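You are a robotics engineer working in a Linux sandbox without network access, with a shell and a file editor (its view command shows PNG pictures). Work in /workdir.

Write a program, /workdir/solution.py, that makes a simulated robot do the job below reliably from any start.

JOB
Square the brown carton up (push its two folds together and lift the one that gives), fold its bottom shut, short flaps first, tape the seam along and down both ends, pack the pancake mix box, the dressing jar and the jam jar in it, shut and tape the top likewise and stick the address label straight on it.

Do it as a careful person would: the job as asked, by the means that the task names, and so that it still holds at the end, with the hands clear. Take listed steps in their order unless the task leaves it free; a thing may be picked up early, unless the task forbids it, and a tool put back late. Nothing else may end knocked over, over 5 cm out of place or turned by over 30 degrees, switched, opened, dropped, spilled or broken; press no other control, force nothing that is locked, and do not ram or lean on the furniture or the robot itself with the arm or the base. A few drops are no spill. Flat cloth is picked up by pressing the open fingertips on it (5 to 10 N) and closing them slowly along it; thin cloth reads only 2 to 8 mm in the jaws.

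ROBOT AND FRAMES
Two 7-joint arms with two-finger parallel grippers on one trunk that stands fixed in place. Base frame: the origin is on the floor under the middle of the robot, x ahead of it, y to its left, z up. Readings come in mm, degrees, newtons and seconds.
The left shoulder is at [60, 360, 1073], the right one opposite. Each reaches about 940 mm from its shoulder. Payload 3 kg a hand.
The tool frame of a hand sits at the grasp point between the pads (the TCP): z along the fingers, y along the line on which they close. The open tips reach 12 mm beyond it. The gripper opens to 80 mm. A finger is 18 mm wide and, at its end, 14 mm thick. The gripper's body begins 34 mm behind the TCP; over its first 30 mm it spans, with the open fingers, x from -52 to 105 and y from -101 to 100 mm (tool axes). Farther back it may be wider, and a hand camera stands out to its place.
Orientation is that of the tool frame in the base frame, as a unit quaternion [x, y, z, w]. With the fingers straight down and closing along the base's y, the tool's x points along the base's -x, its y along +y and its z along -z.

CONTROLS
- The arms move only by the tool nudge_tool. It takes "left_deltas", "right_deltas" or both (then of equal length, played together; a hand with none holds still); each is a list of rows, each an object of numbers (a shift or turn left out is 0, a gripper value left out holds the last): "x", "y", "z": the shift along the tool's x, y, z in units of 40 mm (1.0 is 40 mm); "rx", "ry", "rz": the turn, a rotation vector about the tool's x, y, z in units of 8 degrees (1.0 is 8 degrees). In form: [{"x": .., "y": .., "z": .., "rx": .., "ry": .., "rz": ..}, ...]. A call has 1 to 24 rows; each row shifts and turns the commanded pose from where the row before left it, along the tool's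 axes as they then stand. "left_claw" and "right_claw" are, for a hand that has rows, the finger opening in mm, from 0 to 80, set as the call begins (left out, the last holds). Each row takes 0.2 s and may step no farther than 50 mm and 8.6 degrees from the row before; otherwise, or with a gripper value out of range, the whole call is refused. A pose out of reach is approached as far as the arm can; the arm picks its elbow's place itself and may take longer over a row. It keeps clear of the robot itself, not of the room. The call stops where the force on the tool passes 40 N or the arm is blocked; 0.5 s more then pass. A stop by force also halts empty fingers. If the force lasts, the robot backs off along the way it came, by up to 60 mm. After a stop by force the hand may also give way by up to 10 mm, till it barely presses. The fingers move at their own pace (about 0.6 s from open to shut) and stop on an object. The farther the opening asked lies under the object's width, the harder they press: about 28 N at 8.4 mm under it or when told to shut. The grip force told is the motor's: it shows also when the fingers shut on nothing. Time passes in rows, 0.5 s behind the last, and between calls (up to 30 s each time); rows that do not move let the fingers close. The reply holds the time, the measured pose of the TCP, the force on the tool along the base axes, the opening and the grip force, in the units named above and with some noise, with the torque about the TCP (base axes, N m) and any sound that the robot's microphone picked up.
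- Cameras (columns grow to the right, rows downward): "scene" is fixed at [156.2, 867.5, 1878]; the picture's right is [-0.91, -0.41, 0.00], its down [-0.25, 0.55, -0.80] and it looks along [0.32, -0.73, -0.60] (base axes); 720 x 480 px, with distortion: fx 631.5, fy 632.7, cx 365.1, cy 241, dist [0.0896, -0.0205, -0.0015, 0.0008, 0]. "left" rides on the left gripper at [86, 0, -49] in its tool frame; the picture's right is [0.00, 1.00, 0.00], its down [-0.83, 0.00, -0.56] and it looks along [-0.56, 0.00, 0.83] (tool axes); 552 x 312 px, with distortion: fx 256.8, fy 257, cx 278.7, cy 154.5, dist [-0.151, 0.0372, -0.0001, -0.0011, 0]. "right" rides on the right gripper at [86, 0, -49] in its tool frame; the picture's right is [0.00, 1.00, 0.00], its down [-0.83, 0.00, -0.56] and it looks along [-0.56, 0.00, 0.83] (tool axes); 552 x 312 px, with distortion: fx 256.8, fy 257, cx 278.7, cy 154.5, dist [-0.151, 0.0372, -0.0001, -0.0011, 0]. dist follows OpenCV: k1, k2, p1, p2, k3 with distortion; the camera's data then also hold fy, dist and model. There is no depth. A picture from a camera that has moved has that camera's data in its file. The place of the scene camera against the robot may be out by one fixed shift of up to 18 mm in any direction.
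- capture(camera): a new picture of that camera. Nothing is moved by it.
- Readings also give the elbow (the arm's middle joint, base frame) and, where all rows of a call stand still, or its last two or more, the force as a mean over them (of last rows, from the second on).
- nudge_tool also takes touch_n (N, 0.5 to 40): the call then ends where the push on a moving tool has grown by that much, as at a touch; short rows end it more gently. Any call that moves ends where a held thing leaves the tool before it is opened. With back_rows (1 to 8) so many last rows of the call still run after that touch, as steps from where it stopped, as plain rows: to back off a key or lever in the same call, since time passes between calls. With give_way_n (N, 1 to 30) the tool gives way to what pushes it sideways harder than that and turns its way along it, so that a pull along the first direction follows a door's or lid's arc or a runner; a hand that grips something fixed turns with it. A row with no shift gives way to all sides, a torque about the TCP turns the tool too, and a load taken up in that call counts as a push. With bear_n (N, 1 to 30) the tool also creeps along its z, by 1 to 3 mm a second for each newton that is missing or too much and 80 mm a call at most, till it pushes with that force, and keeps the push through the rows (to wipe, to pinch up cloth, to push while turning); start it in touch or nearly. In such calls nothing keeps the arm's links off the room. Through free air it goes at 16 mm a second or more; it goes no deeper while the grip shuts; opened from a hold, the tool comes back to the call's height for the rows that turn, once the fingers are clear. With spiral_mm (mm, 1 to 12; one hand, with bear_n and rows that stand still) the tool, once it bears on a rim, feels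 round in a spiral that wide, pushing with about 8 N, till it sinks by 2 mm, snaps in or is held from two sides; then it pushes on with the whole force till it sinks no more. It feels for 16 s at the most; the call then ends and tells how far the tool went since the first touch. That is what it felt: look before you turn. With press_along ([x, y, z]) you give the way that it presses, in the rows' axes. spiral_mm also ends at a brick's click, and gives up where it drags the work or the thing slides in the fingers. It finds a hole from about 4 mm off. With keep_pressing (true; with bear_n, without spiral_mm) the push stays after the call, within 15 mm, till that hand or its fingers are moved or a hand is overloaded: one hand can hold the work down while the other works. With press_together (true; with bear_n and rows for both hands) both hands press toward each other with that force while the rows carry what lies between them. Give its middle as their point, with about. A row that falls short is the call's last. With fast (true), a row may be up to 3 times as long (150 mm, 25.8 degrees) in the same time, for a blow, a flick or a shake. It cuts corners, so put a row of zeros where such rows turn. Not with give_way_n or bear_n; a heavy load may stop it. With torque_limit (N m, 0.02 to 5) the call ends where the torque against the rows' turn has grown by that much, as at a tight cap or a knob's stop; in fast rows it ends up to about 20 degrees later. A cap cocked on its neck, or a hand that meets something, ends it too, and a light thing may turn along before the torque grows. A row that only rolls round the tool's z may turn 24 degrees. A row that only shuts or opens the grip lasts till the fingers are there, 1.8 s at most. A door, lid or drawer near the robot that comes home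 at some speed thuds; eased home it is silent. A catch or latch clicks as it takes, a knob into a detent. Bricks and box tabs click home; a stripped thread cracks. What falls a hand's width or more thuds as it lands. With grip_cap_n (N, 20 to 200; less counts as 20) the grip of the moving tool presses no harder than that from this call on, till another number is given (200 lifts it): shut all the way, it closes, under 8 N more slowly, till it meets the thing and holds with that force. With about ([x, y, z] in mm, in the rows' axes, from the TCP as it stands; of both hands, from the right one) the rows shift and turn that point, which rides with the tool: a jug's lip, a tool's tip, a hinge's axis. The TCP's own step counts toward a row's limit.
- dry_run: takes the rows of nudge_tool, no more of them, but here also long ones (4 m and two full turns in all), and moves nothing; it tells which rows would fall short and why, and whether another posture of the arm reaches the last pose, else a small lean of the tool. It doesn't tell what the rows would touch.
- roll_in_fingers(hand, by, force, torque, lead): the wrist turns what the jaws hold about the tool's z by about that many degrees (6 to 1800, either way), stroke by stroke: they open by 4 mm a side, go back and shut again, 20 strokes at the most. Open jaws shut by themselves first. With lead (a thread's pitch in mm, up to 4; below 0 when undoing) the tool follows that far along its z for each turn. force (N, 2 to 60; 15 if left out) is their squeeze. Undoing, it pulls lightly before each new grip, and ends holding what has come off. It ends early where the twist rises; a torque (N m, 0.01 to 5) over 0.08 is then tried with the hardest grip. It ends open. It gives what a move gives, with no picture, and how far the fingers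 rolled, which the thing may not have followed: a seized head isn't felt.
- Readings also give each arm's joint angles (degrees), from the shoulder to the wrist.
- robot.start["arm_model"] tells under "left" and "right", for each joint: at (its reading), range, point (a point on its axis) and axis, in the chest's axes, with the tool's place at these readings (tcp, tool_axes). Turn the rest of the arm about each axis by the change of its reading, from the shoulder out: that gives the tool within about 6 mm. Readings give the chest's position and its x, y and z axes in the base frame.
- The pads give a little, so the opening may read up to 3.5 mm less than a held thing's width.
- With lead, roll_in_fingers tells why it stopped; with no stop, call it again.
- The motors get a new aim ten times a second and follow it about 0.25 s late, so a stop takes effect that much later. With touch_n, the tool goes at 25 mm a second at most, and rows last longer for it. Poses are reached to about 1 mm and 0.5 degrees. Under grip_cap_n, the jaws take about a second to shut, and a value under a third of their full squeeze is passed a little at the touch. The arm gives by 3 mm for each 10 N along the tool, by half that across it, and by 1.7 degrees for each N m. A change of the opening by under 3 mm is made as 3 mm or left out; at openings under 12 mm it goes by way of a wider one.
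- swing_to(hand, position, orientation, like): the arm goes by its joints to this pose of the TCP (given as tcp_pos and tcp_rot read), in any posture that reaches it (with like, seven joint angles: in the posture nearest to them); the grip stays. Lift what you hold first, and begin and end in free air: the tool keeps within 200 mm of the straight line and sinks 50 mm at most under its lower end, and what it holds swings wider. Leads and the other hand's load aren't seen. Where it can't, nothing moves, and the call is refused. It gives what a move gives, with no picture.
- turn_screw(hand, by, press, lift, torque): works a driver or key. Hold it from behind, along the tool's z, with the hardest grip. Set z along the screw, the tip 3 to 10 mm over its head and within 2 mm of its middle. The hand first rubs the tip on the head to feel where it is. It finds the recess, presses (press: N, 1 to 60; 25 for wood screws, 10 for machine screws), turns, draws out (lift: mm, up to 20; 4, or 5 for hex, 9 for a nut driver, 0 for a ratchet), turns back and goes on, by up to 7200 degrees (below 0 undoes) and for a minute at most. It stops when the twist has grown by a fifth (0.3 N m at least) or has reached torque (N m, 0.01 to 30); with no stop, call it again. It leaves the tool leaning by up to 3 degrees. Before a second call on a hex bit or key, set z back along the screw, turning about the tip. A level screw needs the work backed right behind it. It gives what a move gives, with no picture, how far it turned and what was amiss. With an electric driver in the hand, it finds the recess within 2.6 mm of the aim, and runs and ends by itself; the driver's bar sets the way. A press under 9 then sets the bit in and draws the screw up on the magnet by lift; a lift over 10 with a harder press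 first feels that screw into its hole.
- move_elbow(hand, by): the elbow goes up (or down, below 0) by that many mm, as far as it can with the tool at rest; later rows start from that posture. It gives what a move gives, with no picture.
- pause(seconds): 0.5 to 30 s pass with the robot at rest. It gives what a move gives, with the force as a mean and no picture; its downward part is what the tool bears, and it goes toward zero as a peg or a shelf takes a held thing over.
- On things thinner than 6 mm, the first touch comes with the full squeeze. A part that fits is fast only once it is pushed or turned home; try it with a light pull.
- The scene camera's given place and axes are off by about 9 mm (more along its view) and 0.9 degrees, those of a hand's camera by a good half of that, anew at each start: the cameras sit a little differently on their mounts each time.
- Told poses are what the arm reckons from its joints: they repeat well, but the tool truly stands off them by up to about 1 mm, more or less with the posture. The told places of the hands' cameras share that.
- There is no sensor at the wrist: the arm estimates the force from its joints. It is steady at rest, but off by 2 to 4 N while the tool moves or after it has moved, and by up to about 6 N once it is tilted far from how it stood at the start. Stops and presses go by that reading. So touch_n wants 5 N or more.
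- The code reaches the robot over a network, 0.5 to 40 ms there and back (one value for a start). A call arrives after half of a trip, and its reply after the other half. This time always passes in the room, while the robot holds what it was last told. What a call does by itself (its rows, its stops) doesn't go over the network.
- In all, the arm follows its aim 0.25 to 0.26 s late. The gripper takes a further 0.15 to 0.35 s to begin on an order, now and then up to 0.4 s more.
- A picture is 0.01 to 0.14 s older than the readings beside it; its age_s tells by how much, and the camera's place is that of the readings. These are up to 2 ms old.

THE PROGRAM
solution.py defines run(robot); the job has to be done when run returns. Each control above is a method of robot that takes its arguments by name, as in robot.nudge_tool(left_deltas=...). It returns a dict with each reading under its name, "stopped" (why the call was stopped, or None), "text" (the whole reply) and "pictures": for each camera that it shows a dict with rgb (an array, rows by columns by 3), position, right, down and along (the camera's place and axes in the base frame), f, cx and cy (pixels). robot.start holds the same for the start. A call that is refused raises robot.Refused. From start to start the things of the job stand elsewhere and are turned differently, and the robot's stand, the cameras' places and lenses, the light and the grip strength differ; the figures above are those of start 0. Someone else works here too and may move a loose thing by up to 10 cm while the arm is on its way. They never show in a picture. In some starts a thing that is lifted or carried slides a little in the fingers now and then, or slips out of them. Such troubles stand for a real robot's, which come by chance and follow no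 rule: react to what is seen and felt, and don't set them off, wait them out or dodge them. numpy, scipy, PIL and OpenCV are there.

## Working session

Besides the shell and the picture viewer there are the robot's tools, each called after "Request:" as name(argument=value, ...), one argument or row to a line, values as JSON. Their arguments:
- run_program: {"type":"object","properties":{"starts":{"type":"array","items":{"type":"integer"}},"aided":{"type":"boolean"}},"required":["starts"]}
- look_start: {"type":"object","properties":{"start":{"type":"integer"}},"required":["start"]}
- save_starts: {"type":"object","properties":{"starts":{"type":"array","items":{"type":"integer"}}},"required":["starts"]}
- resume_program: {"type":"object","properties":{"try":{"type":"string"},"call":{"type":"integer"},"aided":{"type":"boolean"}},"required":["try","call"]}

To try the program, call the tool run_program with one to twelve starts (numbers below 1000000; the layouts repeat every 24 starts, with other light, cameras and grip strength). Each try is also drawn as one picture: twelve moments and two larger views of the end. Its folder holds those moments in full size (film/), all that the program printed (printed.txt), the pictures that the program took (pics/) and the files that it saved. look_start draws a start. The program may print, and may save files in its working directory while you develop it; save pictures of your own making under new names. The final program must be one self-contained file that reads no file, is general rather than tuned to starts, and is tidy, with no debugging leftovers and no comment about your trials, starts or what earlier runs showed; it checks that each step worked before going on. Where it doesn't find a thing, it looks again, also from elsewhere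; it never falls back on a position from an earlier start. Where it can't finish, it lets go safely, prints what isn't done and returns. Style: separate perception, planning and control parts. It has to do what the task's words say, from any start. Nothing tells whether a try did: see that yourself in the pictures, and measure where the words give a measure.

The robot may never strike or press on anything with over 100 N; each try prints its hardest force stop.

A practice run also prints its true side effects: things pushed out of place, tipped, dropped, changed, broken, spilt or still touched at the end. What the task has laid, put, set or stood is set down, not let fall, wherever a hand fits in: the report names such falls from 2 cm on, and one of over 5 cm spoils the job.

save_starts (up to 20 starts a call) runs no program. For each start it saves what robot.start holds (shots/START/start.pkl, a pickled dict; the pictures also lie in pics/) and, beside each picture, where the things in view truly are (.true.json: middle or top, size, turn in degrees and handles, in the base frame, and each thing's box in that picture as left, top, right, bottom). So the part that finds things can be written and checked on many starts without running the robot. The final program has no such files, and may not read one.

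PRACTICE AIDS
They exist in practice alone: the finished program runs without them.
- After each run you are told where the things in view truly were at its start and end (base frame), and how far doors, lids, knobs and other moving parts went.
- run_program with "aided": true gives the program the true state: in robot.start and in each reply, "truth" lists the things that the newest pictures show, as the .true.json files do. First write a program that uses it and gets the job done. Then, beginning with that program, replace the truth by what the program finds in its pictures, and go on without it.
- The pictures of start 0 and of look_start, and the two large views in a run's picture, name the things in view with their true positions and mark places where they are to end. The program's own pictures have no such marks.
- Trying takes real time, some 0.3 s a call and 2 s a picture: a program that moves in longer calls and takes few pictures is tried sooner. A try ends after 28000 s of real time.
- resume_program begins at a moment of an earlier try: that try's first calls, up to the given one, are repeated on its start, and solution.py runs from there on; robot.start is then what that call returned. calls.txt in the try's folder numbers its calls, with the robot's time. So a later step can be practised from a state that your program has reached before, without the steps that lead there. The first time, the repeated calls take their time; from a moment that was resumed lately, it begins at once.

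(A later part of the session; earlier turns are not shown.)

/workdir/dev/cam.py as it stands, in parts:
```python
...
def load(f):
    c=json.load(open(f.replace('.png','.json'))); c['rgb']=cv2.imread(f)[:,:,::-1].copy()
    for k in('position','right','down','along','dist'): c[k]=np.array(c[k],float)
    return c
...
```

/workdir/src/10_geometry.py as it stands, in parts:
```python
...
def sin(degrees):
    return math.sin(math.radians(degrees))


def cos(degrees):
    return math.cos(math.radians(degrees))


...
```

View /workdir/tmp/m.png

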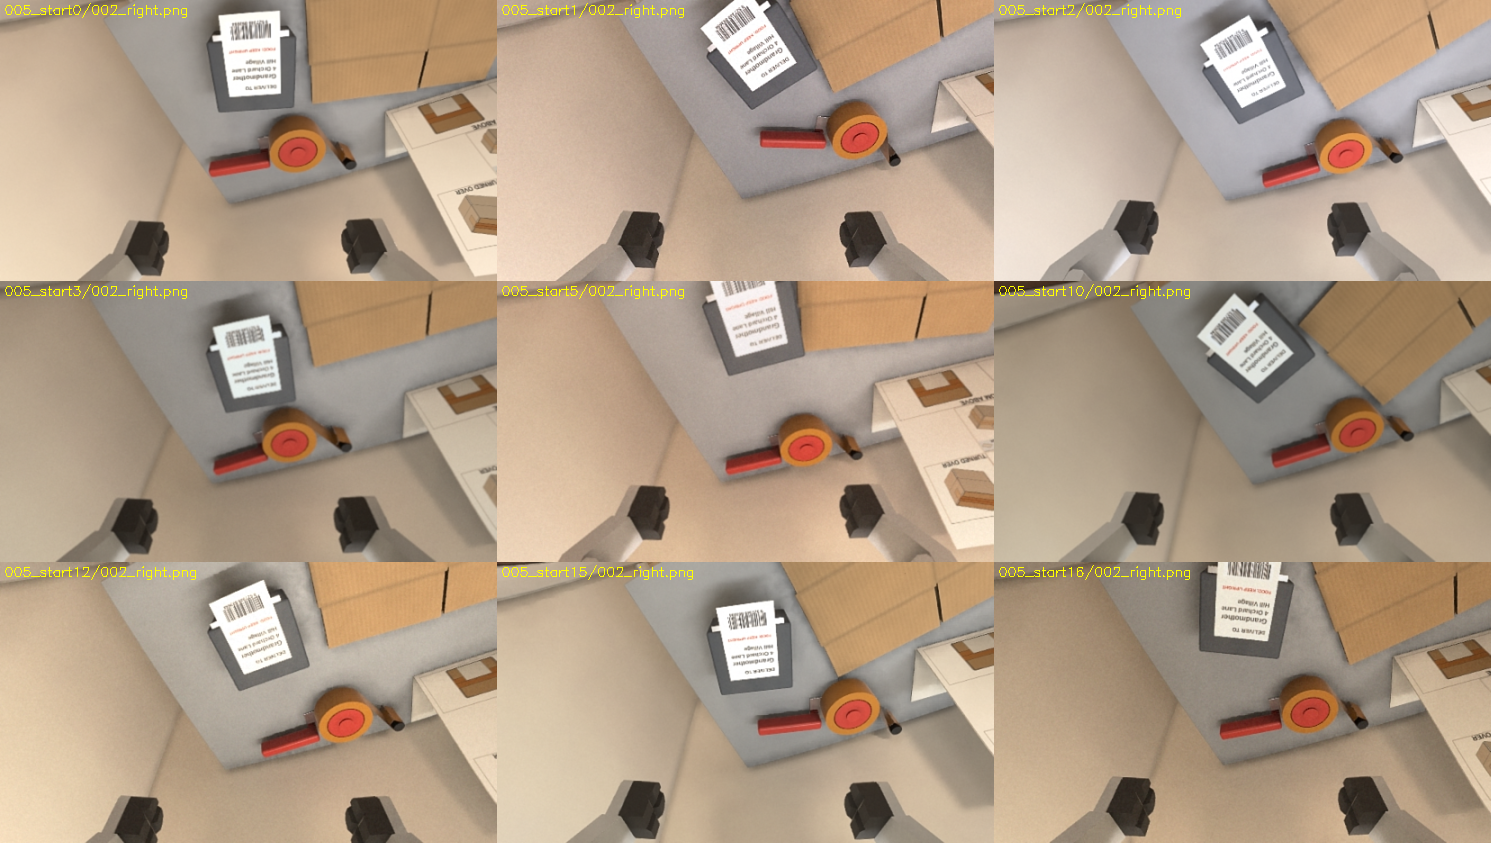

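```bash
cd /workdir; python3 - <<'E'
import json,glob,numpy as np,math
for s in (0,1,2,3,4,5,6,10,12,13,15,16):
    T={t['name']:t for t in json.load(open(f'runs/005_start{s}/truth.json'))}
    g=T.get('red tape gun'); f=T.get('label feeder'); l=T.get('leaflet')
    if g:
        a=math.radians(g['yaw']); u=np.array([math.cos(a),math.sin(a)]); v=np.array([-u[1],u[0]]); hub=np.array(g['centre'][:2])+37.5*u+12.5*v
        print(s,'gun',g['centre'][:2],g['yaw'],'hub dist %.0f'%np.linalg.norm(hub-[60,-360]),'feeder',f and (f['centre'],f['yaw'],f['size']),'leaf',l and (l['centre'],l['yaw']))
    else: print(s,'leaf',T.get('leaflet'))
E
cat runs/046_start11/printed.txt | cut -c1-170; ls runs/046_start11/pics | tr '\n' ' '
```

```text
0 gun [887.0, -614.0] 82.0 hub dist 848 feeder ([699.0, -598.0, 777.0], -107.0, [120.0, 118.0, 75.0]) leaf None
1 gun [894.0, -526.0] 65.0 hub dist 848 feeder ([682.0, -609.0, 777.0], -76.0, [120.0, 118.0, 75.0]) leaf None
2 leaf None
3 gun [928.0, -597.0] 95.0 hub dist 876 feeder ([741.0, -581.0, 777.0], -97.0, [120.0, 118.0, 75.0]) leaf None
4 leaf None
5 gun [951.0, -591.0] 89.0 hub dist 900 feeder ([672.0, -574.0, 777.0], -94.0, [120.0, 118.0, 75.0]) leaf None
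6 leaf {'name': 'leaflet', 'centre': [776.0, 71.0, 885.0], 'size': [420.0, 136.0, 290.0], 'yaw': -44.0, 'tilt': 0, 'foot_top_z': [740.0, 1030.0]}
10 gun [929.0, -555.0] 90.0 hub dist 871 feeder ([685.0, -635.0, 777.0], -69.0, [120.0, 118.0, 75.0]) leaf None
12 gun [942.0, -519.0] 94.0 hub dist 876 feeder ([714.0, -589.0, 777.0], -88.0, [120.0, 118.0, 75.0]) leaf None
13 leaf {'name': 'leaflet', 'centre': [744.0, 78.0, 885.0], 'size': [420.0, 136.0, 290.0], 'yaw': -38.0, 'tilt': 0, 'foot_top_z': [740.0, 1030.0]}
15 gun [913.0, -555.0] 75.0 hub dist 865 feeder ([718.0, -649.0, 777.0], -106.0, [120.0, 118.0, 75.0]) leaf ([931.0, -157.0, 885.0], -94.0)
16 gun [900.0, -583.0] 84.0 hub dist 852 feeder ([674.0, -598.0, 777.0], -117.0, [120.0, 118.0, 75.0]) leaf None
  box [ 623.6 -202.8  918. ] 7.0
  plan left (array([  40.,   19.,   -4.,  114.,   89.,   28., -131.]), 41)
  swung [38.2, 19.3, -2.6, 114.0, 89.3, 27.4, -131.4]
squeezed t475 L [ 613.5 -110.3  866.4] F[-0.8  7.6 -2.5] w0.0 R [ 633.1 -296.3  867.2] F[ 0.8 -7.9  1.7] w59.8
      [633.0, -279.0, 866.0] 7.0 90  bbf=90 btf=1 bw=90 fbf=90 lbf=90 lw=90 rw=90
[41.1, 38.6, -1.3, 100.2, 104.1, 24.7, -144.4] [-76.9, 72.8, 72.3, 135.6, 22.4, 1.2, -177.1] [258.1, 190.0, 1269.0]
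turn 15 t478 L [ 629.7 -147.5  904.4] F[-0.8  9.2 -3.7] w0.0 R [ 649.6 -333.6  906.7] F[ 0.1 -6.2  0.4] w60.0
      [649.0, -316.0, 905.0] 7.0 91  bbf=90 btf=1 bw=90 fbf=90 ftf=1 lbf=90 lw=90 rw=90
turn 45 t481 L [ 687.2 -157.6  919.7] F[ 0.9  8.2 -3.8] w0.0 R [ 654.3 -342.1  922.1] F[-1.4 -7.5  0.9] w60.0
      [658.0, -325.0, 920.0] -12.0 92  bbf=90 btf=1 bw=90 fbf=90 ftf=1 lbf=90 lw=90 rw=90
turn 90 t486 L [ 696.7 -157.9  860.6] F[ 1.2  7.6 -1.8] w0.0 R [ 665.4 -342.6  861.4] F[-1.6 -4.8  3.1] w60.0
      [666.0, -325.0, 857.0] -15.0 90  bbf=90 btf=1 bw=90 fbf=90 ftf=1 lbf=90 lw=90 rtf=3 rw=90
turn 90 t487 L [ 697.5 -157.7  851. ] F[2.1 6.9 1.1] w0.0 R [ 665.3 -342.3  850.3] F[-1.3 -5.5  6.2] w59.8
      [667.0, -325.0, 848.0] 76.0 90  bbf=90 btf=1 bw=90 fbf=90 ftf=1 lbf=90 lw=90 rtf=1 rw=90
[37.6, 57.7, -5.0, 70.5, 76.8, 43.1, -126.9] [-41.5, 52.1, 37.9, 92.6, 17.8, 72.8, -83.2]
off t489 L [ 698.4 -143.   849. ] F[ 0.9 -0.3 -2.9] w0.0 R [ 662.3 -357.2  849.8] F[0.4 1.  3.3] w59.8
      [667.0, -325.0, 848.0] 80.0 90  bbf=90 btf=1 bw=90 fbf=90 ftf=1 lbf=90 lw=90 rtf=1 rw=90
squeezed t496 L [ 687.1 -155.7  848.3] F[ 0.8  7.4 -3. ] w0.0 R [ 652.8 -339.6  848.7] F[-4.2 -5.8  2.8] w59.8
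      [667.0, -325.0, 848.0] 81.0 90  bbf=90 btf=1 bw=90 fbf=90 ftf=1 lbf=90 lw=90 rtf=1 rw=90
turn 45 t501 L [ 687.6 -157.4  876.1] F[ 1.3  7.3 -4.7] w0.0 R [ 653.9 -341.6  876.6] F[-1.9 -8.   2.1] w60.0
      [665.0, -326.0, 868.0] 171.0 91  bbf=90 btf=1 bw=90 fbf=90 ftf=1 lbf=90 lw=90 rtf=1 rw=90
turn 90 t505 L [ 687.  -157.5  815.1] F[ 1.8  6.1 -2.6] w0.0 R [ 656.2 -342.3  816.3] F[-0.6 -6.6  3. ] w60.0
      [658.0, -326.0, 804.0] 171.0 91  bbf=90 btf=1 bw=90 fbf=90 lbf=90 lw=90 rtf=1 rw=90
turn 90 t506 L [ 687.2 -157.5  804.7] F[0.8 6.7 0.3] w0.0 R [ 655.9 -342.2  805.2] F[-0.7 -5.1  3.5] w60.0
      [658.0, -325.0, 793.0] 170.0 90  bbf=90 btf=1 bw=90 fbf=90 lbf=90 lw=90 rtf=1 rw=90
off t508 L [ 688.6 -142.5  805.1] F[-0.5 -0.9 -4. ] w0.0 R [ 652.7 -357.3  805.1] F[-0.4  0.6  2.6] w59.8
      [657.0, -325.0, 792.0] 170.0 90  bbf=90 btf=1 bw=90 fbf=90 lbf=90 lw=90 rtf=1 rw=90
425_scene.json 425_scene.png 432_scene.json 432_scene.png 435_scene.json 435_scene.png 437_scene.json 437_scene.png 440_scene.json 440_scene.png 442_scene.json 442_scene.png 444_scene.json 444_scene.png 449_scene.json 449_scene.png 453_scene.json 453_scene.png 456_scene.json 456_scene.png 458_scene.json 458_scene.png 460_scene.json 460_scene.png 
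```

```bash
cd /workdir
python3 - <<'E'
import pickle
d=pickle.load(open('/workdir/shots/11/start.pkl','rb'))
print(d['arm_model']['right']['range'], d['arm_model']['right']['at'])
print(d['arm_model']['left']['range'])
E
sed -n '/^def run/,$p' runs/021_start11/solution.py; grep -n -B2 -A14 '^def left' runs/022_start11/solution.py | head -60; cat runs/022_start11/printed.txt | cut -c1-200 | head -24; cat runs/024_start11/printed.txt | cut -c1-160
```

```text
[[-164.0, 164.0], [-99.0, 99.0], [-164.0, 164.0], [6.0, 174.0], [-164.0, 164.0], [-33.0, 179.0], [-209.0, 119.0]] [0.86, -32.9, 0.75, 154.16, 0.45, 58.68, 1.24]
[[-164.0, 164.0], [-99.0, 99.0], [-164.0, 164.0], [6.0, 174.0], [-164.0, 164.0], [-33.0, 179.0], [-209.0, 119.0]]
def run(robot):
    b = Bot(robot); sync(b)
    L, RL = b.cmd['left']; P, RR = b.cmd['right']
    for k in range(1, 12):
        f = math.radians(68 - 4 * k); f0 = math.radians(68)
        b.move('right', P + 150 * A(0, math.cos(f0) - math.cos(f), math.sin(f) - math.sin(f0)), step=3); b.take(robot.pause(seconds=0.6)); F = b.F('left'), b.F('right'); b.cap()
        t = b.T['brown carton']
        print(68 - 4 * k, 'ang %.1f' % b.ang, t['centre'], t['tilt'], *F, b.err['right'])
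    b.go(left=[(L + [0, 30, 100], RL)], right=[(b.cmd['right'][0] + [0, -30, 100], RR)]); b.cap(); print(b.ang)
110-up = lambda pr, d: (pr[0] + Z * d, pr[1])
111-c = A(635, -227, 743.5); e = A(0, 1, 0)
112:def left(phi, th, shift, push):
113-    R = lean(-e, th); f = math.radians(phi)
114-    up = R @ A(9, 0, 12); low = R @ A(-9, 0, 12)
115-    z = 741.5 - low[2]; h = z + up[2] - 743.5
116-    s = 0 if h < 3.5 * math.cos(f) else h / math.tan(f) - 3.5 / math.sin(f)
117-    s = min(s, 3)
118-    p = c + e * (105 - shift - s - push) - up; p[2] = z
119-    return p, R
120-def right(phi, shift, d, lift=0):
121-    R = lean(e, 10); f = math.radians(phi)
122-    return c - e * (105 + shift) + (150 - d) * (-e * math.cos(f) + Z * math.sin(f)) - R @ A(9, 0, 12) + Z * lift, R
123-def both(psi, al, th, shift, push, d):
124-    B = c - e * (105 + shift); a = math.radians(al); f = math.radians(psi)
125-    D = B + 210 * (e * math.cos(a) + Z * math.sin(a)); C = B + (150 - d) * (-e * math.cos(f) + Z * math.sin(f))
126-    RL = lean(-e, th); RR = lean(e, 10)
(78, 6, 54, 110, 1, 1) t44 L [ 634.5 -219.4  765.3] F[ 0.9  5.  -5.1] w30.6 R [ 636.4 -484.8  901.1] F[ 0.3 -1.2  4.9] w29.4
      [635.0, -339.0, 753.0] -90.0 6  ang84.3 
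(88, 7, 63, 140, 1, 1) t46 L [ 635.  -249.5  766.7] F[ 1.1  5.2 -3.8] w30.6 R [ 636.5 -489.   904.6] F[ 0.2 -1.   5.8] w29.6
      [635.0, -368.0, 755.0] -90.0 7  ang95.1 
(90, 7, 63, 140, 1, 4) t47 L [ 634.9 -249.8  766.8] F[ 1.  5. -4.] w30.6 R [ 636.9 -484.8  904.6] F[-1.5 -0.6 10.7] w29.6
      [635.0, -369.0, 755.0] -90.0 7  ang96.9 
left out t48 L [ 634.6 -244.   765.9] F[-0.4 -2.9  2.9] w30.6 R [ 636.9 -484.6  904.6] F[-0.8  0.  10.7] w29.6
      [635.0, -367.0, 742.0] -90.0 0  ang89.6 
left out t50 L [ 634.4 -231.9  765.9] F[ 0.6 -4.2  3.9] w30.6 R [ 636.9 -484.7  904.6] F[-0.9 -0.2 10.8] w29.6
      [635.0, -367.0, 742.0] -90.0 0  ang89.6 
arc 100 t54 L [ 634.3 -130.4 1018.3] F[ 0.6  0.7 -3.8] w30.6 R [ 637.  -457.9  903. ] F[-3.2  0.9 10.5] w29.6
      [635.0, -367.0, 742.0] -90.0 0  ang99.9 
arc 115 t56 L [ 634.4 -130.3 1018.3] F[ 0.7  0.9 -4. ] w30.6 R [ 636.7 -419.4  891.4] F[-0.1  2.6  8.3] w29.6
      [635.0, -367.0, 742.0] -90.0 0  ang115.4 
arc 130 t59 L [ 634.5 -130.4 1018.1] F[ 0.6  0.9 -4. ] w30.6 R [ 636.3 -387.5  868.7] F[0.5 0.1 2.9] w29.8
      [635.0, -372.0, 742.0] -90.0 0  ang131.9 
stopped stopped in row 10 (right hand): the force on the tool passed its limit at 44 N (the readings are from after the stop); the commanded pose is now the measured one
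arc 145 t62 L [ 634.6 -130.7 1017.5] F[ 0.6  1.5 -3.7] w30.6 R [ 640.5 -371.9  863.3] F[-1.4 -0.3  5.6] w29.6
      [639.0, -362.0, 742.0] -90.0 0  ang135.0 
stopped stopped in row 7 (right hand): the force on the tool passed its limit at 43 N (the readings are from after the stop); the commanded pose is now the measured one
arc 160 t64 L [ 634.6 -130.2 1017.8] F[ 0.4  1.1 -3.4] w30.6 R [ 642.4 -372.   862.8] F[-1.3 -0.5  7. ] w29.4
      [641.0, -361.0, 742.0] -90.0 0  ang135.0 
stopped stopped in row 6 (right hand): the force on the tool passed its limit at 42 N (the readings are from after the stop); the commanded pose is now the measured one
arc 170 t65 L [ 634.4 -130.  1017.6] F[ 1.2  0.2 -2.4] w30.6 R [ 643.7 -371.7  862.9] F[-1.  -1.6  6.6] w29.6
  plan left (array([  71.,   39.,   -5.,   82., -116.,   51., -138.]), 37)
  swung [69.9, 38.9, -4.0, 82.6, -116.1, 51.6, -138.1]
grip t99 L [ 519.  -362.8  895.2] F[-3.5 -5.1 -0.6] w3.0 R [ 651.4 -600.1 1099.7] F[-0.2 -0.5  0.6] w29.6
      [634.0, -368.0, 742.0] -90.0 0  bw=88 lw=92 rw=92
 t100 L [ 518.3 -362.3  939.4] F[-3.8 -5.5 -5.3] w3.0 R [ 651.5 -600.2 1099.6] F[-0.1 -0.6  0.5] w29.6
      [614.0, -364.0, 774.0] -90.0 7  bbf=1 bw=89 lw=91 rw=91
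 t102 L [ 528.8 -351.8 1019.1] F[-3.8 -4.4 -3.8] w3.0 R [ 651.5 -600.2 1099.6] F[ 0.2 -0.6  1.1] w29.6
      [547.0, -347.0, 829.0] -81.0 31  bbf=1 bw=91 lw=89 rw=89
 t105 L [ 569.9 -320.7 1059.4] F[-4.1 -3.3 -3.6] w3.0 R [ 651.3 -600.  1099.8] F[-0.4 -0.3  0.7] w29.6
      [507.0, -362.0, 883.0] -55.0 60  bw=91 lw=89 rw=89
 t108 L [ 639.8 -251.2 1049.4] F[-2.1 -2.5 -3.4] w3.0 R [ 651.5 -600.3 1099.5] F[-0.3 -0.3  0.2] w29.6
      [571.0, -386.0, 928.0] -25.0 88  bbf=-2 bw=92 lw=88 rw=88
 t110 L [ 659.2 -220.5 1029.6] F[-2.1 -2.1 -2.9] w3.0 R [ 651.4 -600.1 1099.8] F[-1.  -0.1  0.3] w29.6
      [653.0, -371.0, 908.0] 0.0 87  bbf=-2 bw=92 lw=88 rw=88
 t111 L [ 660.  -220.4  999.8] F[-1.3 -1.7 -2. ] w3.0 R [ 651.4 -600.1 1099.7] F[-1.1 -0.2  0.5] w29.6
      [654.0, -371.0, 879.0] 0.0 87  bbf=-2 bw=92 lw=88 rw=88
 t112 L [ 659.9 -220.5  989.5] F[-1.2 -2.1 -1. ] w3.0 R [ 651.4 -600.1 1099.7] F[-1.  -0.3  0.4] w29.6
      [654.0, -371.0, 868.0] 0.0 87  bbf=-2 bw=92 lw=88 rw=88
 t112 L [ 659.7 -220.6  982.9] F[-1.3 -0.5 -0.4] w3.0 R [ 651.4 -600.1 1099.7] F[-1.1 -0.3  0.4] w29.6
      [653.0, -373.0, 867.0] 0.0 90  bw=92 lw=88 rw=88
[38.0, 55.8, 17.8, 51.7, -34.8, 62.0, -120.7]
```

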